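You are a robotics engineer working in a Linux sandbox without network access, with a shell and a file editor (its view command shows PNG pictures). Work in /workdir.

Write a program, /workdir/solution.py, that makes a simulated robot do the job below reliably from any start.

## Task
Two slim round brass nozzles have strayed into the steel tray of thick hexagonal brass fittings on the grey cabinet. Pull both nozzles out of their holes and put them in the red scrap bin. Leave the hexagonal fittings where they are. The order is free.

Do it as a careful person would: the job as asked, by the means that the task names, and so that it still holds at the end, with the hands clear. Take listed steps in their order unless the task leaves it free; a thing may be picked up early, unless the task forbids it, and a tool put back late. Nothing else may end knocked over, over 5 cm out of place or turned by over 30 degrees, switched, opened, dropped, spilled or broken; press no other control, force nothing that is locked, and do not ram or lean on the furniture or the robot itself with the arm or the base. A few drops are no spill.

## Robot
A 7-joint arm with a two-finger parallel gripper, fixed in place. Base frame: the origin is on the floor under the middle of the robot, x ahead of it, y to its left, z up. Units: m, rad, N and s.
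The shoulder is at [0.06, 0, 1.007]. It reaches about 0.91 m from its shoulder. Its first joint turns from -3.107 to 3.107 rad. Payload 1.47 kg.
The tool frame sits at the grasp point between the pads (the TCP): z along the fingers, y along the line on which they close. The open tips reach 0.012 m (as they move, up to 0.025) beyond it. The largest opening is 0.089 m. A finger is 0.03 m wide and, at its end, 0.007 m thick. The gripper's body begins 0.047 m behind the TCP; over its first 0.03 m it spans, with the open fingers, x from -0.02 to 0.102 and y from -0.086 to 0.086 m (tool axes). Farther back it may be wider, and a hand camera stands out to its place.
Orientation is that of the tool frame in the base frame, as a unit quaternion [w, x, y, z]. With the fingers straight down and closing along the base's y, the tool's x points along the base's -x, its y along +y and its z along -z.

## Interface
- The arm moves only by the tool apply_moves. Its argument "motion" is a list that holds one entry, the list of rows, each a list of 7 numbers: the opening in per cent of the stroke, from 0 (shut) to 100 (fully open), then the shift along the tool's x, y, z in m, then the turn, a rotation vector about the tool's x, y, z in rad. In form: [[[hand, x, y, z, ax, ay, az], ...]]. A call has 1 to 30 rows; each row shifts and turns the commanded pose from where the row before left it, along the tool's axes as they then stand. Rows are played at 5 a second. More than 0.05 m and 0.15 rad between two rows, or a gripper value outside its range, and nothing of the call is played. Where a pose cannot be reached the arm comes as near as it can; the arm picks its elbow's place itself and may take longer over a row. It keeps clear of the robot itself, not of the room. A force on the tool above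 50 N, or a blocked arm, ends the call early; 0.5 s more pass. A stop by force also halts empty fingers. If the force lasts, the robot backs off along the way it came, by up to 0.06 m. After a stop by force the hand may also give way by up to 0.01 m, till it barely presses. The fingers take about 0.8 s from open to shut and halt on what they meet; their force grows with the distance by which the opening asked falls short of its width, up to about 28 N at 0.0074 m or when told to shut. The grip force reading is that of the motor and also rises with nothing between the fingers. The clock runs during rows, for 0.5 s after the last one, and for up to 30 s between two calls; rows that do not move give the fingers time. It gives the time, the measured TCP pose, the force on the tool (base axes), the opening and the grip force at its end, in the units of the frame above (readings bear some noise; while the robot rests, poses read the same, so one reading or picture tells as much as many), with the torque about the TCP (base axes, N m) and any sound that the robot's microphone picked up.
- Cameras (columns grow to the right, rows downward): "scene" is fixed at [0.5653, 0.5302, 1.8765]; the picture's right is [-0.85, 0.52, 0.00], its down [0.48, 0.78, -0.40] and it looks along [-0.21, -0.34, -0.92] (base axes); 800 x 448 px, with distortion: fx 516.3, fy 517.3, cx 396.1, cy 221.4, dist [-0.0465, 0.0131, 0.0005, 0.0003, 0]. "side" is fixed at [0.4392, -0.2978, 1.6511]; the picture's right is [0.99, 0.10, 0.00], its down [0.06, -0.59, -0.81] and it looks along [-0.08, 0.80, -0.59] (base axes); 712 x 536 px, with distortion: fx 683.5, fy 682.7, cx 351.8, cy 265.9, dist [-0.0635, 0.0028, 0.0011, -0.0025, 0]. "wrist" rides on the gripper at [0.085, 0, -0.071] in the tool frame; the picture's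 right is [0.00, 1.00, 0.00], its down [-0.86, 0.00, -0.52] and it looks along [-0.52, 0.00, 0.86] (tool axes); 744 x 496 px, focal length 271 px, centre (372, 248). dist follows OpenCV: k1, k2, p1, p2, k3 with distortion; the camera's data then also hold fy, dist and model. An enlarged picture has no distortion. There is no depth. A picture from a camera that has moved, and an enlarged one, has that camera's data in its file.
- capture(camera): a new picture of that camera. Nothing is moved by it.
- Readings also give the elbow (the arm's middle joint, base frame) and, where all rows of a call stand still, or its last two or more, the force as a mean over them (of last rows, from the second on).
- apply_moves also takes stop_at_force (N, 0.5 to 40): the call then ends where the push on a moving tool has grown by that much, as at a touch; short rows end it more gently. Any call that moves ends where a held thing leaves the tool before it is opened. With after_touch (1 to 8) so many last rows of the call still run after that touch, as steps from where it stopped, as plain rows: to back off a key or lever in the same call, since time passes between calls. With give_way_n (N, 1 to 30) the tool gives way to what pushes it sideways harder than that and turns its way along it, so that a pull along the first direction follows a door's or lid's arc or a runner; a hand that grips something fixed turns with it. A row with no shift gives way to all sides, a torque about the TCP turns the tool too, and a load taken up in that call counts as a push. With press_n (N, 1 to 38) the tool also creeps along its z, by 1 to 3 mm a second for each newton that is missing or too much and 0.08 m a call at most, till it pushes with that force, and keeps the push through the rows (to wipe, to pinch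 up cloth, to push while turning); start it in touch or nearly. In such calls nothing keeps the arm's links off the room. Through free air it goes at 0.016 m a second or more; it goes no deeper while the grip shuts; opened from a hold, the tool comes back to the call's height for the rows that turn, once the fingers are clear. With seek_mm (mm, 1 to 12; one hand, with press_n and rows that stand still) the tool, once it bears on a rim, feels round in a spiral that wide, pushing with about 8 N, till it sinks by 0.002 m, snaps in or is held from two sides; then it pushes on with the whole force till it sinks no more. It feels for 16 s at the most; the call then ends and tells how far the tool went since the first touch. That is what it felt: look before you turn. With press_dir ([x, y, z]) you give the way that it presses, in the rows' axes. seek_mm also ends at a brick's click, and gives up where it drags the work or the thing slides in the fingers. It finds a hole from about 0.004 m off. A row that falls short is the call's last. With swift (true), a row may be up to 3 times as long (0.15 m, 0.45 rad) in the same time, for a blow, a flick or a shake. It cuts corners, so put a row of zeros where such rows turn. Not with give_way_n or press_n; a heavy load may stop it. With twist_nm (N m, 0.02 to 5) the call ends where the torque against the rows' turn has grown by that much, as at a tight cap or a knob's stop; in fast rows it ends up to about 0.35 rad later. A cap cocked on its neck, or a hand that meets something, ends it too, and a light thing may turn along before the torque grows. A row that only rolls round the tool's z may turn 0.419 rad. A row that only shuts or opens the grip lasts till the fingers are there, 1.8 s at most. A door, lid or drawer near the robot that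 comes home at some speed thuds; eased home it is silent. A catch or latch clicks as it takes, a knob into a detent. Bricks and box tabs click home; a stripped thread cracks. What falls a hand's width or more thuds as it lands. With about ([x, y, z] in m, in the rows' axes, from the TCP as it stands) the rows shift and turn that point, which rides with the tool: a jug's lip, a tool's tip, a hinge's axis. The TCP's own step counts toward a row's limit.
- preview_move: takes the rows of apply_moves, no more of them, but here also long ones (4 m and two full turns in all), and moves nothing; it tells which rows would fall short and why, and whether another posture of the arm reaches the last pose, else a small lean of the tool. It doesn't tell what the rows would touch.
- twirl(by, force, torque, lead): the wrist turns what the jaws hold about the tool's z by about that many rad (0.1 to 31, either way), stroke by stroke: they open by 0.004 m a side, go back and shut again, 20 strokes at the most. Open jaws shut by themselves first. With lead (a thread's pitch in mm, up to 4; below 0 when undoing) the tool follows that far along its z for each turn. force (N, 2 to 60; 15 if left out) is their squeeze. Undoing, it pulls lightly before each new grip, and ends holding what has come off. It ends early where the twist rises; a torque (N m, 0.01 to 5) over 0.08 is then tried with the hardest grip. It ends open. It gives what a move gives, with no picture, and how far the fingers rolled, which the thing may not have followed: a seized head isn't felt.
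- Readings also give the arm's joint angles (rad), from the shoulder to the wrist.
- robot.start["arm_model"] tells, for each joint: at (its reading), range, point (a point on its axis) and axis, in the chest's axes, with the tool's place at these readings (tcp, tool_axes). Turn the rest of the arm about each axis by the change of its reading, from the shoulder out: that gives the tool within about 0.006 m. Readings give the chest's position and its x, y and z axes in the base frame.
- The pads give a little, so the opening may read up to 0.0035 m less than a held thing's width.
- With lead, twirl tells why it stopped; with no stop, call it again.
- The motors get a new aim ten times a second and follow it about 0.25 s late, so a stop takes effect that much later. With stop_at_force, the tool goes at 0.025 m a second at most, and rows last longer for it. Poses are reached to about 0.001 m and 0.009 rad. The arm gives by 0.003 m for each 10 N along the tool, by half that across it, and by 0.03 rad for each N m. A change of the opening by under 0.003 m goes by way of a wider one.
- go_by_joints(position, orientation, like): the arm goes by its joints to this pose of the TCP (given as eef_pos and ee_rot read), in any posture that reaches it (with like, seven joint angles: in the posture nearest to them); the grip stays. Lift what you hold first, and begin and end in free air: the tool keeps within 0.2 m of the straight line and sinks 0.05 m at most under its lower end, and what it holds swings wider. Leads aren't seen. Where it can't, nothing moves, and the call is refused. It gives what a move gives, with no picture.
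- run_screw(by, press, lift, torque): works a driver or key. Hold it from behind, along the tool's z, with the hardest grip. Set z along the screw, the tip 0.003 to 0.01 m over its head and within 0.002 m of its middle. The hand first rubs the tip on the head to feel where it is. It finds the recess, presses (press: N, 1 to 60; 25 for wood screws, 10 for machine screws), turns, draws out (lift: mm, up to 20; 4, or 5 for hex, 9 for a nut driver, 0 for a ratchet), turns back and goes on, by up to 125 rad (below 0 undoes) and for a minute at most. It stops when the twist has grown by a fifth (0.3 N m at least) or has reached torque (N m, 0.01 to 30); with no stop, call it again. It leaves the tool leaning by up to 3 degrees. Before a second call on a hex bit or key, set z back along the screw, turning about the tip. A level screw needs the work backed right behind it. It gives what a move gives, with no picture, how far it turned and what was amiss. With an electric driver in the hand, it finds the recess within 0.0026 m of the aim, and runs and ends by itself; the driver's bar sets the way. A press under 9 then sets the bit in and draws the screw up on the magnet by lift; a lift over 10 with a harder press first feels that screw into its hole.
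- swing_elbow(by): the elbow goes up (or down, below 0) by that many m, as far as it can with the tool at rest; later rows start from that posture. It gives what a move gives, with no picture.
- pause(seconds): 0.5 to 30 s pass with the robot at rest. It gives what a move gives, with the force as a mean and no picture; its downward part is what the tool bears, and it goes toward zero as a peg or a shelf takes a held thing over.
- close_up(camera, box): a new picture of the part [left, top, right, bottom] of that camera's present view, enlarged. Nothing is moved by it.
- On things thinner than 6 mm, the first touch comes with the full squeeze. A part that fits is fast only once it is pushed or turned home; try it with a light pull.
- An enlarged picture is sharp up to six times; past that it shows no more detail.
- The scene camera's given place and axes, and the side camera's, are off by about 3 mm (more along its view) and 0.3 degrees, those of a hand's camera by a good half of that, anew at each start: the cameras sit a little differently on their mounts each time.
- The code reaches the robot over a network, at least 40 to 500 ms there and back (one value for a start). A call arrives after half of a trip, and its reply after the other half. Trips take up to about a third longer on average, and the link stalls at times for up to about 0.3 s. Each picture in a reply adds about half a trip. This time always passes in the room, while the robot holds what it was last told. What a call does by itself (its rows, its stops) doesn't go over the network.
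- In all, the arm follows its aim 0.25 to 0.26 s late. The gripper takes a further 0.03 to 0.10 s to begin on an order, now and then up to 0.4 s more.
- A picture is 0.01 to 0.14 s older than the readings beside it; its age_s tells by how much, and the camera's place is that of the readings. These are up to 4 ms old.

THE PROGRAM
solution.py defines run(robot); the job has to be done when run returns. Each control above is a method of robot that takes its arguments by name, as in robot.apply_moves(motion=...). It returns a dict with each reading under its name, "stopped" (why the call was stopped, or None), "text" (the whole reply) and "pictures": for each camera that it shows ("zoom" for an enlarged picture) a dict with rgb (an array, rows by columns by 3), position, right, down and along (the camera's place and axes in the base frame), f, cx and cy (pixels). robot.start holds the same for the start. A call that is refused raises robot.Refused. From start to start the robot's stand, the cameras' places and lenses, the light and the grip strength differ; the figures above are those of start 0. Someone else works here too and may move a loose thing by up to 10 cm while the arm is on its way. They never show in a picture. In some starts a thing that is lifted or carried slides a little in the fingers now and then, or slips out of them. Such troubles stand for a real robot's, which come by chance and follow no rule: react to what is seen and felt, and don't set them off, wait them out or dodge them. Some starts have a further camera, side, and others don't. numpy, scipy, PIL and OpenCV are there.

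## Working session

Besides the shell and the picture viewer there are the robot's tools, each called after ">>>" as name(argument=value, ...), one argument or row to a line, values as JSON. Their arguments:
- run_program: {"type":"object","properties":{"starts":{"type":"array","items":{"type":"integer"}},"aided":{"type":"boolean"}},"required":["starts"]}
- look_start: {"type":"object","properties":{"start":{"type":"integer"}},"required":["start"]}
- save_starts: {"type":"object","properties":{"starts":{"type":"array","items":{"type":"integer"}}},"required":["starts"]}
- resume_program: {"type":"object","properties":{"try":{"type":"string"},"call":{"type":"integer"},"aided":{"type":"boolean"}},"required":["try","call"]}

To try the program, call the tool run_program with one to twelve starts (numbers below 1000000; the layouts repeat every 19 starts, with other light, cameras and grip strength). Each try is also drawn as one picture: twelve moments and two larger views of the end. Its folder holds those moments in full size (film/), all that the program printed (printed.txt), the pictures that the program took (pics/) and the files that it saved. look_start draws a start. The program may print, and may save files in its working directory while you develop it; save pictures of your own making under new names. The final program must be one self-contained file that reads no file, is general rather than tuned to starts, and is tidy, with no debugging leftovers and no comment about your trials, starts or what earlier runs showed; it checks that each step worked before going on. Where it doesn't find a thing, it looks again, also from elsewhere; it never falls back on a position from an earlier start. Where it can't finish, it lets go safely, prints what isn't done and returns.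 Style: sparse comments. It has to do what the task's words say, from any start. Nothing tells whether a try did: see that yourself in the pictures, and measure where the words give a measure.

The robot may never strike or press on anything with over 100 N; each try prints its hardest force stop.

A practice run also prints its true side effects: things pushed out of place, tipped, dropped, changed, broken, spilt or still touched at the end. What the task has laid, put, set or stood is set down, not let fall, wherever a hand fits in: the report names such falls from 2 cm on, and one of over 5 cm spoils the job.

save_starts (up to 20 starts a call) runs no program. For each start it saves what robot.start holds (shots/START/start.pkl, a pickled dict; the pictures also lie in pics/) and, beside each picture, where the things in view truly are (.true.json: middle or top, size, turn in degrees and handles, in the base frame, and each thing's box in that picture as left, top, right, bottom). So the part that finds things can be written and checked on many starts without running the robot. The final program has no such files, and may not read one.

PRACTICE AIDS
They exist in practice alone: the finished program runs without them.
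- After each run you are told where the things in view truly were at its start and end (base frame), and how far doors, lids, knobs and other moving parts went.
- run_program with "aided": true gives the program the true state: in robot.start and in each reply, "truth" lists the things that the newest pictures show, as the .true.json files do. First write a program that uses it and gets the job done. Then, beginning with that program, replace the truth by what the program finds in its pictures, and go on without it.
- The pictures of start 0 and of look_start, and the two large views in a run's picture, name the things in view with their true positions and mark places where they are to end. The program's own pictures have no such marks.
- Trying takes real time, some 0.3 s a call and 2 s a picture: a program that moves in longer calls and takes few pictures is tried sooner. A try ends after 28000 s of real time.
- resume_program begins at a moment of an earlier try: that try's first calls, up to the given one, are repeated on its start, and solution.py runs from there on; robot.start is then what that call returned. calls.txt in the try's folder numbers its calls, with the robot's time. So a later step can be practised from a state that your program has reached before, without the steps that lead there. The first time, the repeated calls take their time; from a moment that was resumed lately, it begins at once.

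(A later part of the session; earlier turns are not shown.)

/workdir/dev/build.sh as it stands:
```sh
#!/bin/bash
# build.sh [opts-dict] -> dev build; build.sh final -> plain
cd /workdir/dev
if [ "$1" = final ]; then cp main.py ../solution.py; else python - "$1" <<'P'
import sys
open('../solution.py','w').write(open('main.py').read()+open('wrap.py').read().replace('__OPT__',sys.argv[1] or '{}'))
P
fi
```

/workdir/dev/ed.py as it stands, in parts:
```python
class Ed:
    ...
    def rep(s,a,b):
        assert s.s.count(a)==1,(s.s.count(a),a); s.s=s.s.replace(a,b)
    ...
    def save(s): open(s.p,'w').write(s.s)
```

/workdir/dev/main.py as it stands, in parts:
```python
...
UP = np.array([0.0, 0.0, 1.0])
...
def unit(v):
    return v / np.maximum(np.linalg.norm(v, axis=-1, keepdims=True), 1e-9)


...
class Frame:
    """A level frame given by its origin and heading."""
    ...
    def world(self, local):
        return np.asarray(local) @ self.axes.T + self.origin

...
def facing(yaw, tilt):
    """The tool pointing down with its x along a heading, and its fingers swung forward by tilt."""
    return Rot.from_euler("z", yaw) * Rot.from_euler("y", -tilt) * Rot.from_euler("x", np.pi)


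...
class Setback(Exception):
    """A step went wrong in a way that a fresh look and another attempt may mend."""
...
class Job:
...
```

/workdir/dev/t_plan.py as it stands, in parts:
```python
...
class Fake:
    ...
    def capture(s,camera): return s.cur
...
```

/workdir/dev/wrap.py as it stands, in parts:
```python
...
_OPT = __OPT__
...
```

```bash
cd /workdir; sed -n 800,1165p dev/main.py
```

```text
        start, place = np.array(self.state["joint angles"]), self.position
        goal = np.r_[bearing(place), UPRIGHT_ARM, wrapped(bearing(place) - yaw)]
        hops = int(abs(goal - start)[[0, 2]].max() / 0.4) + 1
        for joints in np.linspace(start, goal, hops + 1)[1:]:
            position, rotation = self.pose_at(joints)
            turn, x = wrapped(goal[0] - bearing(position)), rotation.apply([1, 0, 0])
            orientation = np.roll(facing(np.arctan2(x[1], x[0]) + turn, 0).as_quat(), 1)
            joints[0] += turn
            with suppress(self.robot.Refused):
                self.state = self.robot.go_by_joints(position=place.tolist(), orientation=orientation.tolist(),
                                                     like=joints.tolist())
            if self.state["stopped"]:
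                break
        if self.state["stopped"] or self.wound():
            raise Setback("the arm did not get into its working posture")

    def wound(self):
        return abs(self.state["joint angles"][2]) > 0.6

    def can_follow(self, path):
        return "fall short" not in self.robot.preview_move(motion=[self.rows([self.pose, *path])])["text"]

    def grip(self, opening):
        self.opening = opening
        self.state = self.robot.apply_moves(motion=[[[100 * opening / STROKE, 0, 0, 0, 0, 0, 0]] * 2])

    def rub(self, shift, force):
        """Move sideways while pressing down."""
        rows = self.rows(steps(self.pose, (self.position + shift, self.rotation), 0.002))
        self.state = self.robot.apply_moves(motion=[rows[:30]], press_n=force,
                                            press_dir=self.rotation.inv().apply(-UP).tolist())

    def holding(self):
        return self.opening == 0 and self.state["width"] > 0.008

    def view(self, spot=None):
        """A picture from the hand, enlarged round a spot if one is given."""
        if spot is None:
            picture = self.robot.capture(camera="wrist")["pictures"]["wrist"]
        else:
            x, y, z = self.rotation.inv().apply(spot - self.position) - CAMERA
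            depth = z * np.cos(CAMERA_TILT) - x * np.sin(CAMERA_TILT)
            down = -x * np.cos(CAMERA_TILT) - z * np.sin(CAMERA_TILT)
            lens = self.robot.start["pictures"]["wrist"]
            size = np.array(lens["rgb"].shape[1::-1])
            half = size * min(0.5, 0.07 / depth * lens["f"] / size[1])
            middle = np.clip(np.array([y, down]) / depth * lens["f"] + size / 2, half, size - half)
            box = np.r_[middle - half, middle + half].round().astype(int).tolist()
            picture = self.robot.close_up(camera="wrist", box=box)["pictures"]["zoom"]
        view = View(picture, self.gains)
        self.gains, view.tool = view.gains, (self.position, self.rotation)
        view.eye += self.rotation.apply(self.mount)
        fingers = [self.position + self.rotation.apply(list(product(*np.reshape(box, (3, 2)))))
                   for box in hand_boxes(self.state["width"])[:6]]
        view.hand = cv2.dilate(view.cover(fingers), np.ones((5, 5)))
        return view

    def calibrate(self, views):
        """Correct the hand camera's place from pictures taken with the fingers wide open."""
        error = mount_error(views)
        self.mount += error
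        for view in views:
            view.eye += view.tool[1].apply(error)


class Job:
    def __init__(self, robot):
        self.robot, self.arm = robot, Arm(robot)
        self.shoulder = self.arm.shoulder
        self.bin = self.tray = self.gate = self.load = None
        self.occupied, self.idle_looks = np.ones(len(HOLES), bool), 0
        self.views, self.nozzles, self.tried, self.way_out = [], [], [], []

    @property
    def fittings(self):
        return self.tray.world(HOLES[self.occupied])

    @property
    def usual(self):
        return facing((self.tray or self.bin).yaw, CAMERA_TILT)

    def workspace(self, without):
        others = [nozzle for nozzle in self.nozzles if nozzle is not without]
        return Workspace(self.tray, self.bin, self.fittings, others, self.shoulder)

    def spot_bin(self):
        """Find the bin with the fixed cameras, before the arm moves."""
        pictures = self.robot.start["pictures"]
        for _ in range(3):
            fixed = [name for name in ("scene", "side") if name in pictures]
            for names in [fixed] + [[name] for name in pictures]:
                self.bin = find_bin([View(pictures[name]) for name in names], self.shoulder[2], 0.02)
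                if self.bin:
                    if self.bin.local(self.shoulder)[0] > 0:
                        self.bin = Frame(*self.bin.origin, self.bin.yaw + np.pi)
                    return
            pictures = {name: self.robot.capture(camera=name)["pictures"][name] for name in pictures}
        raise Setback("the red bin is not to be seen")

    def enter(self):
        """Get in line with the bin without advancing, since the cell's wall stands beside the way in."""
        x, y, z = self.bin.local(self.arm.position)
        if abs(y) > 0.19 and x < -0.25:
            self.arm.move(self.bin.world([min(x, -0.37), y, z]))
            self.arm.move(self.bin.world([-0.37, np.sign(y) * 0.19, z]))
        way_in = unit((self.bin.world([-0.31, 0, 0]) - self.shoulder) * [1, 1, 0])
        folded = self.shoulder + 0.28 * way_in + 0.28 * UP
        self.arm.move(folded if x < -0.25 else self.bin.world([x, 0, z]))
        self.arm.unwind(self.bin.yaw)
        self.gate = folded, facing(self.bin.yaw, 0)

    def look_from(self, spot, height=LOOK_HEIGHT, zoom=None):
        """A picture with the camera over a spot, or as far toward it as the arm reaches with ease."""
        rotation = self.usual
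        position = spot - rotation.apply(CAMERA)
        position[2] = self.bin.origin[2] + height
        while not in_reach(position, rotation, self.shoulder) and np.linalg.norm((position - self.shoulder)[:2]) > 0.3:
            position -= 0.01 * unit((position - self.shoulder) * [1, 1, 0])
        self.arm.move(position, rotation)
        return self.arm.view(zoom)

    def measure(self, views):
        self.arm.calibrate(views)
        self.bin = find_bin(views, self.bin.origin[2], 0.006) or self.bin
        tray = find_tray(views, self.bin)
        if tray and self.views:
            shift = tray.local(self.tray.origin)[:2]
            rows = np.round(shift / PITCH) * PITCH
            if abs(shift - rows).max() < 0.006:
                tray = Frame(*tray.world([*rows, 0]), tray.yaw)
            else:
                self.occupied[:] = True
        self.tray = tray or self.tray
        return tray

    def survey(self, shift):
        """Look from over the bin and from beside it, and find the bin, the tray, the fittings and the nozzles."""
        self.arm.grip(STROKE)
        if self.arm.wound():
            self.arm.move(*self.gate)
            self.arm.unwind(self.bin.yaw)
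        views = [self.look_from(self.bin.world(np.add([0.02, 0, 0], shift)))]
        if not self.tray and not self.measure(views):
            raise Setback("the tray is not to be seen")
        side = 0.135 * np.sign(self.bin.local(self.tray.origin)[1])
        views += [self.look_from(self.bin.world(np.add([x, side, 0], shift))) for x in (0.07, -0.05)]
        self.measure(views)
        self.occupied &= ~holes_without_fitting(views, self.tray, self.bin)
        self.views, self.nozzles = views, find_nozzles(views, self.tray, self.bin, self.fittings)

    def inspect(self, nozzle):
        """Sharpen a nozzle's pose with enlarged pictures from nearby."""
        views = list(self.views)
        upright = nozzle.axis[2] > 0.96
        for offset in [(0.03, 0, 0)] if upright else [(-0.04, 0, 0), (0.06, 0, 0)]:
            spot = self.tray.local(nozzle.centre) + offset
            spot[1] = np.clip(spot[1], 0.03 - TRAY_INSIDE[1], TRAY_INSIDE[1] - 0.03)
            views.append(self.look_from(self.tray.world(spot), TRAVEL_HEIGHT, nozzle.centre))
        others = fitting_solids(self.fittings, 0.001)
        others += [solid for other in self.nozzles if other is not nozzle for solid in other.solids(0.001)]
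        better = judge_nozzle(views, nozzle.centre, others, self.tray, self.bin)
        if not better:
            raise Setback("the nozzle is not where it was seen")
        nozzle.centre, nozzle.axis = better.centre, better.axis
        if abs(nozzle.axis[2]) > 0.98:
            nozzle.axis = UP * np.sign(nozzle.axis[2])

    def contacts(self, nozzle):
        return plan_contacts(nozzle, self.workspace(nozzle), self.tried)

    def choose_contact(self, nozzle):
        for contact in self.contacts(nozzle):
            self.tried.append(contact)
            if self.arm.can_follow(contact.path[::-1]):
                return contact
        raise Setback("there is no clear way to the nozzle")

    def approach(self, nozzle, contact):
        """Bring the fingers to the nozzle, feeling the way over the last stretch."""
        arm = self.arm
        seat, lifted, hover, top = contact.path
        arm.opening = contact.opening
        arm.move(*top)
        self.way_out = [top]
        arm.move(*hover, tolerance=0.002)
        self.confirm(nozzle)
        self.way_out = [hover, top]
        blocked = arm.move(*lifted, step=0.005, tolerance=0.0015, touch=5)
        if not blocked:
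            self.way_out = [lifted, hover, top]
            blocked = arm.move(*seat, step=0.003, tolerance=0.0012, touch=4)
        if blocked and np.linalg.norm(arm.position - contact.position) > 0.005:
            raise Setback("the fingers met something on the way to the nozzle")
        if blocked:
            arm.move(arm.position + 0.0015 * UP)

    def stroke(self, shift):
        """Drag or roll the nozzle aside under the shut fingertips."""
        arm = self.arm
        if not arm.move(arm.position - 0.008 * UP, step=0.0015, touch=2):
            raise Setback("the fingertips did not meet the nozzle")
        arm.rub(shift, 4)
        arm.move(arm.position + 0.015 * UP)

    def draw(self, pinch):
        """Pinch the nozzle, draw it aside just above the plate and put it down again."""
        arm, shift = self.arm, pinch.shifts[0]
        arm.grip(0)
        start = arm.position
        if arm.holding() and not arm.move(start + shift * UP, step=0.004, touch=8):
            arm.move(start + shift, step=0.005, touch=6)
            arm.move(arm.position - shift * UP, step=0.002, touch=2)
        arm.grip(pinch.opening)
        arm.move(arm.position + 0.025 * UP, step=0.005, touch=8)
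        self.way_out.pop(0)

    def pick(self, nozzle, grip):
        """Close the fingers on the nozzle and lift it to the travel height."""
        arm = self.arm
        arm.grip(0)
        held = nozzle.relative_to(*arm.pose)
        if not 0.009 < arm.state["width"] < max(grip.width + 0.004, 0.026):
            arm.grip(grip.opening)
            raise Setback("the fingers did not close on the nozzle")
        if arm.move(*grip.path[1], step=0.005, touch=10):
            arm.grip(grip.opening)
            raise Setback("the nozzle is caught")
        self.load, self.way_out = (nozzle, held), grip.path[2:]
        self.withdraw()
        self.check_hold()

    def fetch(self, nozzle):
        """Pick a nozzle up or, where the fingers have no room for that, move it into the open."""
        self.inspect(nozzle)
        contact, self.idle_looks = self.choose_contact(nozzle), 0
        self.approach(nozzle, contact)
        if contact.shifts is None:
            self.pick(nozzle, contact)
        elif contact.opening:
            self.draw(contact)
        else:
            self.stroke(contact.shifts[0])
        self.withdraw()

    def confirm(self, nozzle):
        """Check from close by that the nozzle is still where the grasp expects it."""
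        view = self.arm.view(nozzle.centre)
        brass, shown = agreement(nozzle, [view], [view.unhidden([], nozzle.centre, self.bin)], self.tray.origin[2])
        if shown[0] > 0.3 and brass[0] < 0.25 * shown[0]:
            raise Setback("the nozzle has moved")

    def check_hold(self):
        if not self.arm.holding():
            raise Setback("the nozzle slipped out of the fingers")

    def put_in_bin(self, nozzle, held):
        view = self.look_from(self.bin.world([0.04, 0, 0]), TRAVEL_HEIGHT)
        self.check_hold()
        before, self.bin = self.bin, find_bin([view], self.bin.origin[2], 0.0) or self.bin
        inside = [other for other in self.nozzles if in_bin(other.centre, before)]
        for other in inside:
            other.centre = self.bin.world(before.local(other.centre))
        spots = self.bin.world([[x, 0, 0] for x in (0.03, 0.045, 0.015, -0.03, -0.015, 0.0, 0.06, -0.045)])
        as_picked = np.arcsin(self.tried[-1].rotation.apply([1, 0, 0])[2])
        rotations = [facing(self.bin.yaw, tilt) for tilt in (as_picked, *CAMERA_TILT * np.array([0.4, 0.7, 1]))]
        self.set_down(nozzle, held, spots, rotations, self.bin.origin[2] + BIN_FLOOR)

    def put_on_tray(self, nozzle, held):
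        """Set the held nozzle down on the roomiest part of the plate."""
        space = self.workspace(nozzle)
        spots = space.bare[np.argsort(-space.roominess(space.bare))[:6]]
        self.set_down(nozzle, held, spots, [self.tried[-1].rotation, self.usual], self.tray.origin[2])

    def set_down(self, nozzle, held, spots, rotations, floor):
        """Lower the held nozzle till it touches, beside the other or else on it, then let go and rise."""
        arm, opening, space = self.arm, round(self.arm.state["width"] + 0.012, 3), self.workspace(nozzle)
        path = plan_set_down(held, opening, space, spots, rotations, floor)
        if not path:
            space.nozzles = [other for other in space.nozzles if abs(other.axis[2]) > 0.7]
            path = plan_set_down(held, opening, space, spots, rotations, floor)
        if not path:
            raise Setback("there is no clear place to set the nozzle down")
        (position, rotation), top = path
        arm.move(*top, tolerance=0.002)
        self.check_hold()
        self.way_out = [top]
        arm.move(position + 0.055 * UP, rotation, tolerance=0.002)
        self.check_hold()
        touched = (arm.move(position + 0.015 * UP, rotation, step=0.005, touch=3)
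                   or arm.move(position - 0.012 * UP, rotation, step=0.002, touch=3))
        if touched and arm.holding() and arm.position[2] > position[2] + 0.04:
            raise Setback("something is in the way of setting the nozzle down")
        arm.grip(opening)
        self.withdraw()

    def withdraw(self):
        while self.way_out:
            self.arm.move(*self.way_out.pop(0))

    def back_out(self):
        """Withdraw after a setback; only the last stage has to be reached."""
        while len(self.way_out) > 1:
            with suppress(Setback):
                self.arm.move(*self.way_out.pop(0))
        self.withdraw()

    def easiest_stray(self):
        def ease(nozzle):
            return max((contact.merit for contact in self.contacts(nozzle)), default=-np.inf)

        strays = [nozzle for nozzle in self.nozzles if not in_bin(nozzle.centre, self.bin)]
        if not strays:
            raise Setback("a nozzle is not to be seen")
        return max(strays, key=ease) if len(strays) > 1 else strays[0]

    def binned(self):
        return sum(in_bin(nozzle.centre, self.bin) for nozzle in self.nozzles)

    def clear_tray(self):
        """Look, and carry a nozzle over, until a look shows both in the bin."""
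        for _ in range(MAX_ROUNDS):
            try:
                if not self.arm.holding():
                    self.idle_looks += 1
                    self.survey(LOOK_SHIFTS[self.idle_looks - 1])
                    if self.binned() == WANTED:
                        return
                    self.fetch(self.easiest_stray())
                if self.arm.holding():
                    self.put_in_bin(*self.load)
            except Setback as setback:
                print("Setback:", setback)
                self.back_out()
                if self.idle_looks == len(LOOK_SHIFTS):
                    return

    def leave(self):
        self.back_out()
        if self.arm.holding():
            self.put_on_tray(*self.load)
        if self.gate:
            self.arm.opening = STROKE
            self.arm.move(*self.gate)


def run(robot):
    job = Job(robot)
    try:
        job.spot_bin()
        job.enter()
        job.clear_tray()
    except (Setback, robot.Refused) as trouble:
        print("Giving up:", trouble)
    try:
        job.leave()
    except (Setback, robot.Refused) as trouble:
        print("The arm could not be brought clear:", trouble)
    if job.binned() == WANTED:
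        print("Both nozzles are in the scrap bin.")
    else:
        print(f"Not done: {job.binned()} of {WANTED} nozzles were last seen in the scrap bin.")
```

```bash
cd /workdir; cat dev/wrap.py; cat dev/slips.py; cat dev/ed.py
```

```text
# ---- development wrapper ----
import pickle as _pickle, time as _time, traceback as _tb
_run = run
_OPT = __OPT__


class _Spy:
    def __init__(self, robot):
        self._r, self.start, self.Refused = robot, robot.start, robot.Refused
        self.log, self.out = [('start', robot.start)], open('out.txt', 'w')
        self.last, self.truth, self.n = robot.start, robot.start.get('truth'), 0

    def say(self, *a):
        print(*a, file=self.out, flush=True)

    def __getattr__(self, name):
        def call(**kw):
            r = getattr(self._r, name)(**kw)
            self.n += 1
            if name == 'apply_moves':
                self.last = r
                self.say(self.n, 'move', len(kw['motion'][0]), kw.get('stop_at_force', ''), 't', r['time'], self.uv(r['eef_pos']), 'F', r['force'], 'w', r['width'], (r['stopped'] or '')[:90], 'SHORT' if 'out of reach' in r['text'] else '')
                if r['stopped']: self.say('      q', r['joint angles'], 'elbow', self.uv(r['elbow']))
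            elif name == 'go_by_joints':
                self.last = r
                self.say(self.n, 'joints t', r['time'], self.uv(r['eef_pos']), r['joint angles'], 'elbow', self.uv(r['elbow']), r['stopped'])
            elif name == 'preview_move':
                self.say(self.n, 'preview', r['text'][:200])
            else:
                self.truth = r.get('truth')
                self.log.append((name, {**self.last, **r}))
                self.say(self.n, name, len(self.log) - 1, 'q', self.last['joint angles'][:3], 'elbow', self.uv(self.last['elbow']))
            return r
        return call

    def uv(self, p):
        s = np.sqrt(.5)
        p = np.array(p) - getattr(self, 'O', np.zeros(3))
        return np.round([s * (p[0] + p[1]), s * (p[1] - p[0]), p[2]], 4).tolist()


def run(robot):
    spy = _Spy(robot)
    def ax(a): return np.round([(a[0] + a[1]) * .7071, (a[1] - a[0]) * .7071, a[2]], 2).tolist()
    def tell(job, tag):
        spy.say('  ', tag, 'bin', spy.uv(job.bin.origin), round(np.degrees(job.bin.yaw), 1), 'tray', spy.uv(job.tray.origin), round(np.degrees(job.tray.yaw), 1), 'occ', job.occupied.sum())
        for n in job.nozzles: spy.say('     seen', spy.uv(n.centre), ax(n.axis), round(n.fit, 2))
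        for t in spy.truth or []:
            if 'noz' in t['name']: spy.say('     true', spy.uv(t['centre']), t['tilt'])
    def hook(name, after):
        f = getattr(Job, name)
        def g(self, *a):
            t = _time.time(); r = f(self, *a); after(self, r, *a); spy.say('   (%s %.1fs)' % (name, _time.time() - t)); return r
        setattr(Job, name, g)
    def origin(job, r):
        b = job.bin.origin
        stands = np.array([[.382, .387], [.382, .458], [.418, .422], [.489, .422], [.418, .351], [.454, .387], [.4535, .458], [.418, .422]])
        A = b[:2] - np.array([.054 + .171, .054 - .171]) * .7071
        T = [t['centre'] for t in spy.truth or [] if 'noz' in t['name']]
        if len(T) == 2: A = np.array(min(T, key=lambda c: c[0]))[:2]
        spy.O = np.r_[A, 0]
    hook('spot_bin', origin)
    hook('survey', lambda j, r, *a: tell(j, 'SURVEY'))
    hook('inspect', lambda j, r, *a: tell(j, 'INSPECT'))
    hook('choose_contact', lambda j, g, *a: spy.say('   GRASP', round(g.merit, 2), spy.uv(g.path[0][0]), 'x', ax(g.path[0][1].as_matrix()[:, 0]), 'z', ax(g.path[0][1].as_matrix()[:, 2]), 'open', round(g.opening, 3), round(g.width, 4), '' if g.shifts is None else ('PINCH' if g.opening else 'ROLL') + ' %s' % np.round(np.array(ax(100 * g.shifts[0])) / 100, 3), 'top', spy.uv(g.path[-1][0])))
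    if _OPT.get('drop'):
        rng = np.random.default_rng(int(1e6 * abs(robot.start['eef_pos'][0] + robot.start['force'][0]) + 1e3 * robot.start['pictures']['scene']['f']) + _OPT.get('seed', 0))
        put, left = Job.put_in_bin, [_OPT['drop']]
        def dropping(self, nozzle, grasp):
            if left[0] > 0:
                left[0] -= 1
                Z = {'mid': [(-.02, .12), (-.04, .01), (1.06, 1.13)], 'wall': [(-.02, .13), (-.08, -.065), (1.14, 1.15)], 'rim': [(-.02, .12), (.008, .018), (1.06, 1.09)],
                     'fit': [(.14, .17), (-.04, .01), (1.08, 1.12)], 'front': [(-.035, -.02), (-.04, .01), (1.06, 1.09)]}
                u, v, z = [rng.uniform(*r) for r in Z[rng.choice(_OPT.get('zones', ['mid']))]]
                p = self.tray.world([u - .1665, v + .111, 0]); p[2] = 1.166
                while not in_reach(p, self.usual, self.shoulder): p[2] -= .004; p -= .002 * self.tray.axes[:, 0]
                self.arm.move(p, self.usual); self.way_out = [(p.copy(), self.usual)]; p[2] = min(z, p[2]); self.arm.move(p)
                spy.say('   DROP', spy.uv(p)); self.arm.grip(.04)
                raise Setback('test drop')
            return put(self, nozzle, grasp)
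        Job.put_in_bin = dropping
    init = Setback.__init__
    def noisy(self, *a): spy.say('   SETBACK', *a); init(self, *a)
    Setback.__init__ = noisy
    try:
        _run(spy)
    except Exception:
        spy.say(_tb.format_exc()); print('CRASH', _tb.format_exc()[-300:])
    _pickle.dump(spy.log, open('log.pkl', 'wb'))
import sys,re,glob
import numpy as np
vec=lambda s:[[float(y) for y in x[1:-1].replace(","," ").split()] for x in re.findall(r"\[.*?\]",s)]
for d in sys.argv[1:]:
    try: lines=open(d+'/out.txt').read().split('\n')
    except: continue
    out=[]
    for i,l in enumerate(lines):
        if 'GRASP' in l and 'ROLL' not in l and 'PINCH' not in l:
            g=vec(l); ws=[]; touch=None; lost=None; prev=None
            for m in lines[i+1:]:
                if 'SURVEY' in m or 'DROP' in m or 'GRASP' in m: break
                r=re.match(r'(\d+) move \d+ (\d*) t (\S+) (\[.*?\]) F .* w (\S+) (.*)',m)
                if not r: continue
                p=vec(r[4])[0]; w=float(r[5])
                if ws or (prev is not None and w<prev-.004):
                    if ws and w>ws[-1]+.004: break
                    if not ws or abs(w-ws[-1])>.0005: ws.append(w)
                    if w<.005 and lost is None: lost=p
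                    if 'as much as' in r[6] and p[1]<-.11: touch=p[2]
                prev=w
            if ws: out.append('z%.3f t%.2f %s %s'%(g[0][2],g[2][0],[round(1000*w,1) for w in ws],('LOST v%.2f z%.2f'%tuple(lost[1:])) if lost else 'down %s'%touch))
    if any('LOST' in o for o in out) or '-a' in sys.argv: print(d[5:]); [print('    ',o) for o in out]
class Ed:
    def __init__(s,p='/workdir/dev/main.py'): s.p=p; s.s=open(p).read()
    def rep(s,a,b):
        assert s.s.count(a)==1,(s.s.count(a),a); s.s=s.s.replace(a,b)
    def between(s,a,b,new):
        i=s.s.index(a); j=s.s.index(b,i); s.s=s.s[:i]+new+s.s[j:]
    def save(s): open(s.p,'w').write(s.s)
```

```bash
cd /workdir; cp dev/main.py dev/main_v6.py; dev/build.sh; tail -30 runs/025_start24/out.txt | cut -c1-200; echo; tail -12 runs/025_start24/calls.txt | cut -c1-200; echo; sed -n 60,100p runs/025_start5/out.txt | cut -c1-200
```

```text
     seen [-0.0418, -0.0808, 0.9825] [0.39, 0.44, -0.81] 0.86
     true [0.0523, -0.1697, 0.981] 97
     true [-0.0438, -0.0806, 0.979] 143
   (inspect 10.3s)
   SETBACK there is no clear way to the nozzle
268 move 2  t 850.9 [-0.0161, -0.0805, 1.1665] F [0.1, -0.6, 0.4] w 0.0884  
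269 move 4  t 852.4 [0.0359, -0.1724, 1.1997] F [1.0, 0.4, 1.0] w 0.0884  
270 capture 99 q [0.935, 0.065, -0.428] elbow [-0.4809, -0.0583, 1.296]
271 move 5  t 854.1 [0.0875, -0.0383, 1.2017] F [0.0, 0.4, -0.7] w 0.0884  
272 capture 100 q [1.058, 0.204, -0.307] elbow [-0.4446, -0.0296, 1.2838]
273 move 5  t 856.0 [-0.0353, -0.0377, 1.2012] F [-0.3, 0.0, 0.8] w 0.0884  
274 capture 101 q [1.189, -0.262, -0.325] elbow [-0.5713, -0.0699, 1.3067]
   SURVEY bin [0.0537, -0.1727, 0.9656] 44.9 tray [0.1679, -0.11, 0.9656] 45.0 occ 42
     seen [0.053, -0.1696, 0.9794] [-0.99, 0.06, -0.08] 0.91
     seen [-0.0407, -0.0803, 0.9835] [0.4, 0.46, -0.8] 0.86
     true [0.0523, -0.1697, 0.981] 97
     true [-0.0438, -0.0806, 0.979] 143
   (survey 26.1s)
275 move 4  t 865.0 [-0.116, -0.0814, 1.1658] F [-0.5, 0.2, -1.1] w 0.0884  
276 close_up 102 q [1.105, -0.562, -0.312] elbow [-0.6553, -0.0977, 1.2819]
277 move 4  t 866.6 [-0.0176, -0.0794, 1.1646] F [-0.1, -0.4, -0.8] w 0.0884  
278 close_up 103 q [1.148, -0.216, -0.389] elbow [-0.5576, -0.0699, 1.3039]
   INSPECT bin [0.0537, -0.1727, 0.9656] 44.9 tray [0.1679, -0.11, 0.9656] 45.0 occ 42
     seen [0.053, -0.1696, 0.9794] [-0.99, 0.06, -0.08] 0.91
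     seen [-0.0419, -0.0808, 0.9821] [0.4, 0.45, -0.8] 0.86
     true [0.0523, -0.1697, 0.981] 97
     true [-0.0438, -0.0806, 0.979] 143
   (inspect 8.5s)
   SETBACK there is no clear way to the nozzle
279 move 11  t 890.4 [-0.2948, -0.1559, 1.2881] F [0.2, -0.6, -0.6] w 0.0884  

268 850.9 s apply_moves
269 852.4 s apply_moves
270 852.5 s capture
271 854.1 s apply_moves
272 854.2 s capture
273 856.0 s apply_moves
274 856.1 s capture
275 865.0 s apply_moves
276 865.0 s close_up
277 866.6 s apply_moves
278 866.7 s close_up
279 890.4 s apply_moves

37 close_up 9 q [0.579, 0.25, 0.353] elbow [-0.4274, -0.0509, 1.2775]
   INSPECT bin [0.0527, -0.1723, 0.9647] 45.1 tray [0.1672, -0.1092, 0.9647] 45.1 occ 42
     seen [0.0305, 0.0228, 0.975] [0.99, -0.09, -0.06] 0.85
     seen [0.1111, 0.0003, 0.9781] [0.0, 0.0, 1.0] 0.78
     true [0.111, 0.0007, 0.979] 0
     true [0.0297, 0.0226, 0.977] 97
   (inspect 10.3s)
38 preview every row is in reach
   GRASP 2.37 [0.1128, 0.0003, 0.9933] x [0.99, 0.0, 0.1] z [0.1, 0.0, -0.99] open 0.036 0.022  top [0.1128, 0.0003, 1.1647]
   (choose_contact 4.2s)
39 move 1  t 107.1 [0.1128, -0.0006, 1.1643] F [0.2, -0.2, 0.0] w 0.0363  
40 move 5  t 109.7 [0.1156, 0.0016, 1.0425] F [-1.0, 0.3, 0.0] w 0.0363  
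41 move 1  t 111.4 [0.112, 0.0011, 1.0433] F [0.1, 0.5, 0.4] w 0.0363  
42 close_up 10 q [0.689, 0.674, 0.323] elbow [-0.3307, -0.0496, 1.2032]
43 move 6 5 t 113.8 [0.1124, -0.0011, 1.0188] F [-0.8, -0.6, 0.3] w 0.0363  
44 move 1 5 t 114.9 [0.112, 0.0004, 1.0186] F [0.1, 0.3, 0.0] w 0.0363  
45 move 9 4 t 117.5 [0.1133, 0.0001, 0.992] F [-0.4, 0.3, 0.0] w 0.0363  
46 move 1 4 t 118.5 [0.113, 0.0011, 0.9948] F [0.0, -0.2, 0.1] w 0.0363  
47 move 1 4 t 119.5 [0.1124, -0.0001, 0.9926] F [-0.5, 0.0, -0.2] w 0.0363  
48 move 2  t 121.0 [0.1125, -0.0002, 0.9932] F [0.4, 0.6, 0.4] w 0.0222  
49 move 6 10 t 123.0 [0.113, 0.0011, 1.0191] F [0.6, -0.6, 0.2] w 0.0171  
50 move 1  t 124.7 [0.1125, -0.0005, 1.0424] F [0.7, -0.2, -0.4] w 0.0154  
51 move 5  t 126.7 [0.1128, -0.0011, 1.1645] F [-0.2, -0.5, 0.2] w 0.0154  
52 move 7  t 129.6 [0.0547, -0.1701, 1.1651] F [0.7, -0.2, -1.7] w 0.0154  
53 capture 11 q [0.3, 0.098, 0.26] elbow [-0.4763, -0.0718, 1.2926]
54 move 1  t 133.2 [0.0805, -0.1748, 1.1657] F [0.1, 0.2, -0.5] w 0.0154  
55 move 1  t 134.2 [0.0777, -0.1723, 1.1629] F [-0.1, 0.4, -2.1] w 0.0154  
56 move 4  t 135.9 [0.0759, -0.1719, 1.0629] F [-0.7, -0.8, -1.0] w 0.0154  
57 move 1  t 136.9 [0.0776, -0.174, 1.0671] F [-0.3, 1.2, -1.1] w 0.0154  
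58 move 1  t 137.9 [0.0769, -0.1715, 1.0662] F [-0.3, 0.2, -0.2] w 0.0154  
59 move 9 3 t 140.7 [0.0774, -0.1736, 1.0329] F [1.3, 0.0, 1.3] w 0.0154 stopped in row 9: the force on the tool changed by as much as was asked; the commanded pos 
      q [0.312, 0.204, 0.267, 1.819, 0.101, 0.595, -0.288] elbow [-0.4485, -0.0814, 1.2849]
60 move 2  t 142.1 [0.0774, -0.1736, 1.0329] F [-0.2, -0.7, 0.2] w 0.0265  
61 move 5  t 143.9 [0.0752, -0.1739, 1.1644] F [0.6, -1.6, 0.2] w 0.0265  
62 move 2  t 145.7 [0.0752, -0.1739, 1.1649] F [0.0, 0.2, 0.2] w 0.0883  
63 move 2  t 146.9 [0.0397, -0.1728, 1.2] F [-0.2, -1.5, -1.6] w 0.0883  
64 capture 12 q [0.284, 0.077, 0.26] elbow [-0.4818, -0.0718, 1.2984]
65 move 5  t 149.3 [0.0857, -0.0368, 1.1984] F [0.9, 0.9, 0.0] w 0.0883  
66 capture 13 q [0.485, 0.19, 0.365] elbow [-0.4472, -0.0578, 1.2856]
67 move 4  t 152.1 [-0.0328, -0.0331, 1.199] F [-0.1, 0.5, 0.2] w 0.0883  
68 move 1  t 153.1 [-0.0346, -0.0375, 1.1988] F [0.6, -0.2, -0.3] w 0.0883  
```

```bash
cd /workdir; grep -n "SETBACK\|SURVEY\|GRASP" runs/025_start24/out.txt | cut -c1-150 | head -20; sed -n 95,135p runs/025_start24/out.txt | cut -c1-150; sed -n 100,125p runs/025_start5/out.txt | cut -c1-150
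```

```text
15:   SURVEY bin [0.0528, -0.1719, 0.9657] 45.0 tray [0.1676, -0.1108, 0.9657] 45.0 occ 42
30:   GRASP 2.44 [0.0093, 0.0004, 0.994] x [1.0, -0.0, 0.0] z [0.0, 0.0, -1.0] open 0.036 0.022  top [0.0093, 0.0004, 1.1657]
46:   SETBACK the nozzle slipped out of the fingers
54:   SURVEY bin [0.0535, -0.1722, 0.966] 44.9 tray [0.1687, -0.11, 0.966] 45.3 occ 42
69:   GRASP 2.32 [0.114, -0.0001, 0.9943] x [0.99, 0.01, 0.1] z [0.1, 0.0, -0.99] open 0.036 0.022  top [0.0986, -0.0002, 1.166]
98:   SURVEY bin [0.0536, -0.1727, 0.9659] 45.1 tray [0.1685, -0.1096, 0.9659] 45.3 occ 42
115:   GRASP -0.58 [-0.0392, -0.0751, 1.0224] x [0.02, -0.99, 0.12] z [0.1, -0.12, -0.99] open 0.0 0.0 ROLL [-0.002  0.013  0.   ] top [-0.0392, -0.07
141:   SURVEY bin [0.0537, -0.1726, 0.9661] 45.1 tray [0.1688, -0.1098, 0.9661] 45.5 occ 42
157:   SETBACK there is no clear way to the nozzle
165:   SURVEY bin [0.0536, -0.1729, 0.965] 44.9 tray [0.1683, -0.1102, 0.965] 44.9 occ 42
181:   SETBACK there is no clear way to the nozzle
189:   SURVEY bin [0.0539, -0.1725, 0.9655] 44.9 tray [0.1689, -0.1096, 0.9655] 45.5 occ 42
205:   SETBACK there is no clear way to the nozzle
213:   SURVEY bin [0.0538, -0.1731, 0.9654] 45.0 tray [0.1683, -0.1101, 0.9654] 45.0 occ 42
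229:   SETBACK there is no clear way to the nozzle
237:   SURVEY bin [0.0536, -0.1729, 0.9654] 44.9 tray [0.1684, -0.1101, 0.9654] 44.9 occ 42
253:   SETBACK there is no clear way to the nozzle
262:   SURVEY bin [0.0534, -0.1728, 0.9661] 44.9 tray [0.1683, -0.1101, 0.9661] 45.0 occ 42
278:   SETBACK there is no clear way to the nozzle
286:   SURVEY bin [0.0531, -0.1727, 0.966] 45.0 tray [0.1678, -0.1097, 0.966] 45.1 occ 42
63 capture 14 q [0.527, 0.195, 0.318] elbow [-0.4481, -0.0534, 1.287]
64 move 5  t 142.8 [-0.0313, -0.0378, 1.2024] F [-1.0, 0.4, 0.1] w 0.0886  
65 capture 15 q [0.478, -0.239, 0.271] elbow [-0.5667, -0.0267, 1.3043]
   SURVEY bin [0.0536, -0.1727, 0.9659] 45.1 tray [0.1685, -0.1096, 0.9659] 45.3 occ 42
     seen [0.0531, -0.1696, 0.9797] [-1.0, 0.06, -0.07] 0.91
     seen [-0.0408, -0.0881, 0.9867] [0.71, 0.11, -0.7] 0.89
     true [0.0523, -0.1697, 0.981] 97
     true [-0.0438, -0.0877, 0.989] 133
   (survey 13.0s)
66 move 4  t 150.1 [-0.1175, -0.0873, 1.1644] F [0.6, -0.6, 0.3] w 0.0886  
67 close_up 16 q [0.476, -0.539, 0.136] elbow [-0.6499, -0.0073, 1.2872]
68 move 4  t 152.4 [-0.019, -0.0877, 1.1664] F [0.1, 0.0, 0.2] w 0.0886  
69 close_up 17 q [0.459, -0.206, 0.204] elbow [-0.5578, -0.0319, 1.3046]
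   INSPECT bin [0.0536, -0.1727, 0.9659] 45.1 tray [0.1685, -0.1096, 0.9659] 45.3 occ 42
     seen [0.0531, -0.1696, 0.9797] [-1.0, 0.06, -0.07] 0.91
     seen [-0.0414, -0.0881, 0.9864] [0.72, 0.1, -0.68] 0.89
     true [0.0523, -0.1697, 0.981] 97
     true [-0.0438, -0.0877, 0.989] 133
   (inspect 8.1s)
70 preview every row is in reach
   GRASP -0.58 [-0.0392, -0.0751, 1.0224] x [0.02, -0.99, 0.12] z [0.1, -0.12, -0.99] open 0.0 0.0 ROLL [-0.002  0.013  0.   ] top [-0.0392, -0.0751, 
   (choose_contact 46.5s)
71 move 12  t 185.5 [-0.0387, -0.0755, 1.1664] F [0.1, 0.0, -0.9] w 0.0  
72 move 4  t 187.0 [-0.0382, -0.0759, 1.0742] F [0.5, -0.2, 0.1] w 0.0  
73 move 1  t 187.8 [-0.0395, -0.0752, 1.0719] F [-1.0, 0.1, 0.9] w 0.0  
74 close_up 18 q [0.272, 0.03, 0.517] elbow [-0.4946, -0.0489, 1.3015]
75 move 5 5 t 189.5 [-0.0398, -0.075, 1.0459] F [0.0, -0.4, 0.2] w 0.0  
76 move 1 5 t 190.3 [-0.0398, -0.075, 1.0476] F [0.6, -1.0, -0.1] w 0.0  
77 move 9 4 t 192.6 [-0.0373, -0.0754, 1.0235] F [0.5, 2.0, 2.0] w 0.0  
78 move 1 4 t 193.4 [-0.0385, -0.0741, 1.0238] F [2.6, 3.2, 3.2] w 0.0  
79 move 1 4 t 194.2 [-0.0385, -0.075, 1.0238] F [4.2, 4.5, 5.0] w 0.0  
80 move 1  t 194.9 [-0.039, -0.0743, 1.0239] F [2.9, 3.1, 3.1] w 0.0  
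81 move 5 2 t 195.9 [-0.0396, -0.0747, 1.0244] F [1.8, 1.6, 0.8] w 0.0 stopped in row 2: the force on the tool changed by as much as was asked; the co
      q [0.271, 0.024, 0.51, 1.885, -0.143, 1.121, 1.59] elbow [-0.4945, -0.0497, 1.2983]
82 move 7  t 198.1 [-0.0415, -0.0622, 1.0238] F [2.1, 2.1, 2.5] w 0.0  
83 move 1  t 199.0 [-0.0429, -0.0638, 1.0369] F [1.1, -0.2, 0.2] w 0.0  
84 move 1  t 199.8 [-0.038, -0.0745, 1.047] F [-0.5, -0.9, -0.4] w 0.0  
85 move 1  t 200.7 [-0.0389, -0.0752, 1.0726] F [0.6, 0.4, -1.0] w 0.0  
86 move 4  t 202.3 [-0.0405, -0.0736, 1.1653] F [-0.5, 0.3, -0.6] w 0.0  
87 move 2  t 204.0 [-0.0404, -0.0736, 1.1654] F [-0.1, 0.7, 0.0] w 0.0884  
88 move 12  t 207.0 [0.0371, -0.1747, 1.2007] F [-0.1, 0.4, 0.0] w 0.0884  
68 move 1  t 153.1 [-0.0346, -0.0375, 1.1988] F [0.6, -0.2, -0.3] w 0.0883  
69 capture 14 q [0.438, -0.26, 0.307] elbow [-0.5711, -0.0197, 1.3029]
   SURVEY bin [0.0525, -0.1721, 0.9653] 45.1 tray [0.167, -0.109, 0.9653] 45.1 occ 42
     seen [0.0574, -0.1681, 0.9791] [-0.99, 0.1, -0.08] 0.89
     seen [0.0305, 0.0228, 0.9757] [0.99, -0.09, -0.06] 0.83
     true [0.0573, -0.169, 0.981] 97
     true [0.0297, 0.0226, 0.977] 97
   (survey 16.8s)
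70 move 2  t 163.2 [-0.0462, 0.006, 1.1624] F [0.5, -1.0, -0.3] w 0.0883  
71 close_up 15 q [0.463, -0.314, 0.377] elbow [-0.5856, -0.0116, 1.3023]
72 move 4  t 165.9 [0.0537, 0.0092, 1.1691] F [0.1, -0.2, 0.0] w 0.0883  
73 close_up 16 q [0.45, 0.059, 0.459] elbow [-0.4839, -0.0448, 1.2973]
   INSPECT bin [0.0525, -0.1721, 0.9653] 45.1 tray [0.167, -0.109, 0.9653] 45.1 occ 42
     seen [0.0574, -0.1681, 0.9791] [-0.99, 0.1, -0.08] 0.89
     seen [0.0306, 0.0229, 0.9754] [0.99, -0.08, -0.06] 0.83
     true [0.0573, -0.169, 0.981] 97
     true [0.0297, 0.0226, 0.977] 97
   (inspect 9.1s)
74 preview every row is in reach
   GRASP 0.67 [0.0277, 0.013, 0.9927] x [0.08, 1.0, 0.01] z [0.1, 0.0, -0.99] open 0.064 0.0516 PINCH [-0.023 -0.033  0.007] top [0.0277, 0.013, 1.165
   (choose_contact 7.0s)
75 move 12  t 176.3 [0.0268, 0.0142, 1.1658] F [0.1, -0.6, 0.1] w 0.0637  
76 move 5  t 178.9 [0.0288, 0.0123, 1.042] F [-1.4, 0.0, 0.5] w 0.0637  
77 close_up 17 q [0.419, 0.321, 0.572] elbow [-0.4188, -0.066, 1.2739]
78 move 5 5 t 181.1 [0.0274, 0.0136, 1.0194] F [-0.2, 0.0, 0.1] w 0.0637  
79 move 1 5 t 182.2 [0.0277, 0.0123, 1.0177] F [0.1, 0.5, 1.2] w 0.0637  
```

>>> resume_program(
  try="025_start24",
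  call=65,
  aided=true,
)

```text
start 24: the program ran to its end; ended at 141 s after 1 calls; force stops 0; side effects: none; picture: runs/026_start24/film.png
truly, at the start (base frame, m): brass nozzle middle [0.496, 0.501, 0.979], turned -135.0 degrees; scrap bin middle [0.578, 0.338, 1.028], turned -45.0 degrees; brass nozzle middle [0.418, 0.422, 0.979], turned -135.0 degrees
truly, at the end (base frame, m): brass nozzle middle [0.582, 0.335, 0.981], turned 107.0 degrees; scrap bin middle [0.578, 0.338, 1.028], turned -45.0 degrees; brass nozzle middle [0.443, 0.332, 0.979], turned 103.0 degrees; brass fitting middle [0.574, 0.527, 0.979], turned -22.0 degrees; brass fitting middle [0.6, 0.501, 0.979], turned 47.0 degrees; brass fitting middle [0.548, 0.552, 0.979], turned 98.0 degrees; brass fitting middle [0.626, 0.475, 0.979], turned -78.0 degrees; finished parts tray middle [0.613, 0.462, 0.965], turned -135.0 degrees; brass fitting middle [0.652, 0.449, 0.979], turned 105.0 degrees; brass fitting middle [0.6, 0.553, 0.979], turned 32.0 degrees; brass fitting middle [0.626, 0.527, 0.979], turned 112.0 degrees; brass fitting middle [0.574, 0.579, 0.979], turned 164.0 degrees; brass fitting middle [0.652, 0.501, 0.979], turned -18.0 degrees; brass fitting middle [0.678, 0.475, 0.979], turned -136.0 degrees; brass fitting middle [0.626, 0.579, 0.979], turned -5.0 degrees; brass fitting middle [0.704, 0.449, 0.979], turned -133.0 degrees
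CRASH                                                         ~~~~~~~^^^^^^^^^^^^^^^^^^^^
  File "solution.py", line 1201, in uv
    p = np.array(p) - getattr(self, 'O', np.zeros(3))
        ~~~~~~~~~~~~^~~~~~~~~~~~~~~~~~~~~~~~~~~~~~~~~
TypeError: unsupported operand type(s) for -: 'float' and 'function'
```

```bash
cd /workdir; cat runs/026_start24/out.txt | cut -c1-200 | head -40; ls runs/026_start24
```

```text
Traceback (most recent call last):
  File "solution.py", line 1249, in run
    _run(spy)
    ~~~~^^^^^
  File "solution.py", line 1149, in run
    job.spot_bin()
    ~~~~~~~~~~~~^^
  File "solution.py", line 1216, in g
    t = _time.time(); r = f(self, *a); after(self, r, *a); spy.say('   (%s %.1fs)' % (name, _time.time() - t)); return r
                          ~^^^^^^^^^^
  File "solution.py", line 897, in spot_bin
    pictures = {name: self.robot.capture(camera=name)["pictures"][name] for name in pictures}
                      ~~~~~~~~~~~~~~~~~~^^^^^^^^^^^^^
  File "solution.py", line 1195, in call
    self.say(self.n, name, len(self.log) - 1, 'q', self.last['joint angles'][:3], 'elbow', self.uv(self.last['elbow']))
                                                                                           ~~~~~~~^^^^^^^^^^^^^^^^^^^^
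  File "solution.py", line 1201, in uv
    p = np.array(p) - getattr(self, 'O', np.zeros(3))
        ~~~~~~~~~~~~^~~~~~~~~~~~~~~~~~~~~~~~~~~~~~~~~
TypeError: unsupported operand type(s) for -: 'float' and 'function'

calls.txt
film
film.png
log.pkl
out.txt
pics
printed.txt
solution.py
```

```bash
cd /workdir/dev; python - <<'P'
from ed import Ed
e=Ed('/workdir/dev/wrap.py')
e.rep("robot.start.get('truth'), 0\n","robot.start.get('truth'), 0\n        self.O = np.zeros(3)\n")
e.rep("getattr(self, 'O', np.zeros(3))","self.O")
e.rep("    init = Setback.__init__\n","""    if 'scene' not in robot.start.get('pictures', {}):
        def resumed(self):
            spy.start.setdefault('pictures', {})['wrist'] = spy.capture(camera='wrist')['pictures']['wrist']
            spy.O = np.r_[_OPT['A'], 0]
            self.bin = Frame(*(np.array(_OPT['A']) + np.array([.054 + .171, .054 - .171]) * .7071), .966, np.pi / 4)
            way_in = unit((self.bin.world([-0.31, 0, 0]) - self.shoulder) * [1, 1, 0])
            self.gate = self.shoulder + 0.28 * way_in + 0.28 * UP, facing(self.bin.yaw, 0)
        Job.spot_bin, Job.enter = resumed, lambda self: None
    init = Setback.__init__
""")
e.save()
P
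./build.sh "{'A':[0.418,0.422]}"
```

```text
(no output)
```

>>> resume_program(
  try="025_start24",
  call=64,
  aided=true,
)

```text
start 24: the program ran to its end; ended at 550 s after 143 calls; force stops 0; side effects: none; picture: runs/027_start24/film.png
truly, at the start (base frame, m): brass nozzle middle [0.496, 0.501, 0.979], turned -135.0 degrees; scrap bin middle [0.578, 0.338, 1.028], turned -45.0 degrees; brass nozzle middle [0.418, 0.422, 0.979], turned -135.0 degrees
truly, at the end (base frame, m): brass nozzle middle [0.583, 0.324, 0.981], turned 136.0 degrees; scrap bin middle [0.578, 0.338, 1.028], turned -45.0 degrees; brass nozzle middle [0.589, 0.405, 0.981], turned -55.0 degrees
Setback: the nozzle has moved
Setback: there is no clear way to the nozzle
Both nozzles are in the scrap bin.
```

```bash
cd /workdir; grep -v "capture\|close_up" runs/027_start24/out.txt | cut -c1-170 | awk '/SURVEY|GRASP|SETBACK|seen|true|INSPECT|\(/ {print; next} /stopped/ {print}' | grep -v "(survey\|(inspect" | head -120
```

```text
   SURVEY bin [0.0531, -0.1726, 0.9658] 45.0 tray [0.1679, -0.1098, 0.9658] 45.0 occ 43
     seen [0.055, -0.1781, 0.9812] [-0.97, -0.1, -0.24] 0.91
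     seen [-0.0504, -0.0946, 0.9901] [0.29, -0.48, 0.83] 0.58
     true [0.0544, -0.1775, 0.981] 97
     true [-0.046, -0.0813, 0.979] 137
   INSPECT bin [0.0531, -0.1726, 0.9658] 45.0 tray [0.1679, -0.1098, 0.9658] 45.0 occ 43
     seen [0.055, -0.1781, 0.9812] [-0.97, -0.1, -0.24] 0.91
     seen [-0.0443, -0.0814, 0.9812] [0.46, 0.45, -0.76] 0.58
     true [0.0544, -0.1775, 0.981] 97
     true [-0.046, -0.0813, 0.979] 137
   GRASP -2.27 [-0.0719, -0.0782, 1.0257] x [0.51, -0.86, 0.09] z [0.5, 0.21, -0.84] open 0.0 0.0 ROLL [-0.02  -0.014  0.   ] top [-0.1562, -0.1197, 1.1658]
   (choose_contact 102.4s)
   SETBACK the nozzle has moved
   SURVEY bin [0.0535, -0.1725, 0.9661] 45.0 tray [0.1682, -0.1097, 0.9661] 45.0 occ 43
     seen [0.0546, -0.1782, 0.9822] [-0.96, -0.09, -0.28] 0.9
     seen [-0.05, -0.0949, 0.9905] [0.28, -0.48, 0.83] 0.66
     true [0.0544, -0.1775, 0.981] 97
     true [-0.046, -0.0813, 0.979] 137
   INSPECT bin [0.0535, -0.1725, 0.9661] 45.0 tray [0.1682, -0.1097, 0.9661] 45.0 occ 43
     seen [0.0546, -0.1782, 0.9822] [-0.96, -0.09, -0.28] 0.9
     seen [-0.0445, -0.0815, 0.9814] [0.45, 0.48, -0.75] 0.66
     true [0.0544, -0.1775, 0.981] 97
     true [-0.046, -0.0813, 0.979] 137
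   SETBACK there is no clear way to the nozzle
   SURVEY bin [0.0546, -0.173, 0.9643] 45.0 tray [0.1674, -0.1103, 0.9643] 44.9 occ 42
     seen [0.0548, -0.178, 0.9788] [-0.98, -0.06, -0.18] 0.93
     seen [-0.0417, -0.0805, 0.982] [0.43, 0.45, -0.79] 0.88
     true [0.0544, -0.1775, 0.981] 97
     true [-0.046, -0.0813, 0.979] 137
   INSPECT bin [0.0546, -0.173, 0.9643] 45.0 tray [0.1674, -0.1103, 0.9643] 44.9 occ 42
     seen [0.0548, -0.178, 0.9788] [-0.98, -0.06, -0.18] 0.93
     seen [-0.0436, -0.0808, 0.9812] [0.48, 0.45, -0.75] 0.88
     true [0.0544, -0.1775, 0.981] 97
     true [-0.046, -0.0813, 0.979] 137
   GRASP 0.25 [-0.0608, -0.0698, 1.0263] x [0.36, 0.93, -0.02] z [0.5, -0.21, -0.84] open 0.0 0.0 ROLL [0.014 0.02  0.   ] top [0.0565, -0.0361, 1.1643]
   (choose_contact 57.4s)
50 move 6 2 t 318.5 [-0.0608, -0.0701, 1.0245] F [-0.1, -0.4, 1.0] w 0.0001 stopped in row 4: the force on the tool changed by as much as was asked; the commanded pos 
   SURVEY bin [0.0536, -0.173, 0.9652] 45.0 tray [0.1682, -0.1101, 0.9652] 45.0 occ 42
     seen [0.0549, -0.1784, 0.9812] [-0.96, -0.09, -0.27] 0.9
     seen [-0.0417, -0.0735, 0.9821] [0.43, 0.13, -0.89] 0.88
     true [0.0552, -0.1782, 0.981] 97
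     true [-0.0445, -0.0742, 0.98] 151
   INSPECT bin [0.0536, -0.173, 0.9652] 45.0 tray [0.1682, -0.1101, 0.9652] 45.0 occ 42
     seen [0.0549, -0.1784, 0.9812] [-0.96, -0.09, -0.27] 0.9
     seen [-0.0419, -0.0739, 0.982] [0.44, 0.14, -0.89] 0.88
     true [0.0552, -0.1782, 0.981] 97
     true [-0.0445, -0.0742, 0.98] 151
   GRASP 0.42 [-0.0566, -0.0607, 1.0302] x [0.85, -0.02, 0.52] z [0.5, -0.21, -0.84] open 0.0 0.0 ROLL [0.014 0.02  0.   ] top [0.0572, -0.0361, 1.1652]
   (choose_contact 50.0s)
74 move 6 2 t 383.8 [-0.0556, -0.0609, 1.0297] F [0.3, 0.0, -0.9] w 0.0 stopped in row 3: the force on the tool changed by as much as was asked; the commanded pos 
   SURVEY bin [0.0535, -0.1727, 0.9652] 44.9 tray [0.1685, -0.1099, 0.9652] 45.0 occ 42
     seen [0.0548, -0.1779, 0.9815] [-0.95, -0.09, -0.28] 0.9
     seen [-0.0414, -0.0738, 0.9821] [0.43, 0.15, -0.89] 0.88
     true [0.0552, -0.1782, 0.981] 97
     true [-0.0445, -0.0742, 0.98] 151
   INSPECT bin [0.0535, -0.1727, 0.9652] 44.9 tray [0.1685, -0.1099, 0.9652] 45.0 occ 42
     seen [0.0548, -0.1779, 0.9815] [-0.95, -0.09, -0.28] 0.9
     seen [-0.042, -0.074, 0.9818] [0.44, 0.16, -0.88] 0.88
     true [0.0552, -0.1782, 0.981] 97
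     true [-0.0445, -0.0742, 0.98] 151
   GRASP 0.38 [-0.0572, -0.0697, 1.0315] x [0.73, -0.47, 0.5] z [0.51, -0.1, -0.85] open 0.0 0.0 ROLL [0.014 0.02  0.   ] top [0.0575, -0.0359, 1.1652]
   (choose_contact 49.6s)
98 move 6 2 t 449.2 [-0.0576, -0.0695, 1.0302] F [-0.5, -0.1, 0.2] w 0.0001 stopped in row 4: the force on the tool changed by as much as was asked; the commanded pos 
   SURVEY bin [0.0532, -0.1722, 0.9654] 45.0 tray [0.1679, -0.1094, 0.9654] 44.9 occ 42
     seen [0.0545, -0.1778, 0.9814] [-0.96, -0.09, -0.27] 0.9
     seen [-0.0381, -0.0642, 0.9829] [0.29, -0.45, -0.84] 0.86
     true [0.0552, -0.1782, 0.981] 97
     true [-0.041, -0.0651, 0.979] 147
   INSPECT bin [0.0532, -0.1722, 0.9654] 45.0 tray [0.1679, -0.1094, 0.9654] 44.9 occ 42
     seen [0.0545, -0.1778, 0.9814] [-0.96, -0.09, -0.27] 0.9
     seen [-0.0395, -0.0644, 0.9814] [0.3, -0.42, -0.86] 0.86
     true [0.0552, -0.1782, 0.981] 97
     true [-0.041, -0.0651, 0.979] 147
   GRASP 0.85 [-0.0513, -0.0509, 1.0204] x [0.78, 0.14, 0.61] z [0.63, -0.19, -0.75] open 0.031 0.0166  top [0.057, -0.0353, 1.1654]
   (choose_contact 48.0s)
133 move 14 3 t 529.2 [0.103, -0.1693, 1.0407] F [-0.1, -0.2, 0.4] w 0.0172 stopped in row 9: the force on the tool changed by as much as was asked; the commanded pos 
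   SURVEY bin [0.0533, -0.1729, 0.9656] 44.9 tray [0.168, -0.1102, 0.9656] 44.9 occ 42
     seen [0.0491, -0.1854, 0.9818] [-0.98, 0.03, 0.2] 0.9
     seen [0.1112, -0.1334, 0.9806] [0.97, -0.11, -0.21] 0.85
     true [0.0474, -0.186, 0.981] 90
     true [0.1089, -0.1329, 0.981] 97
```

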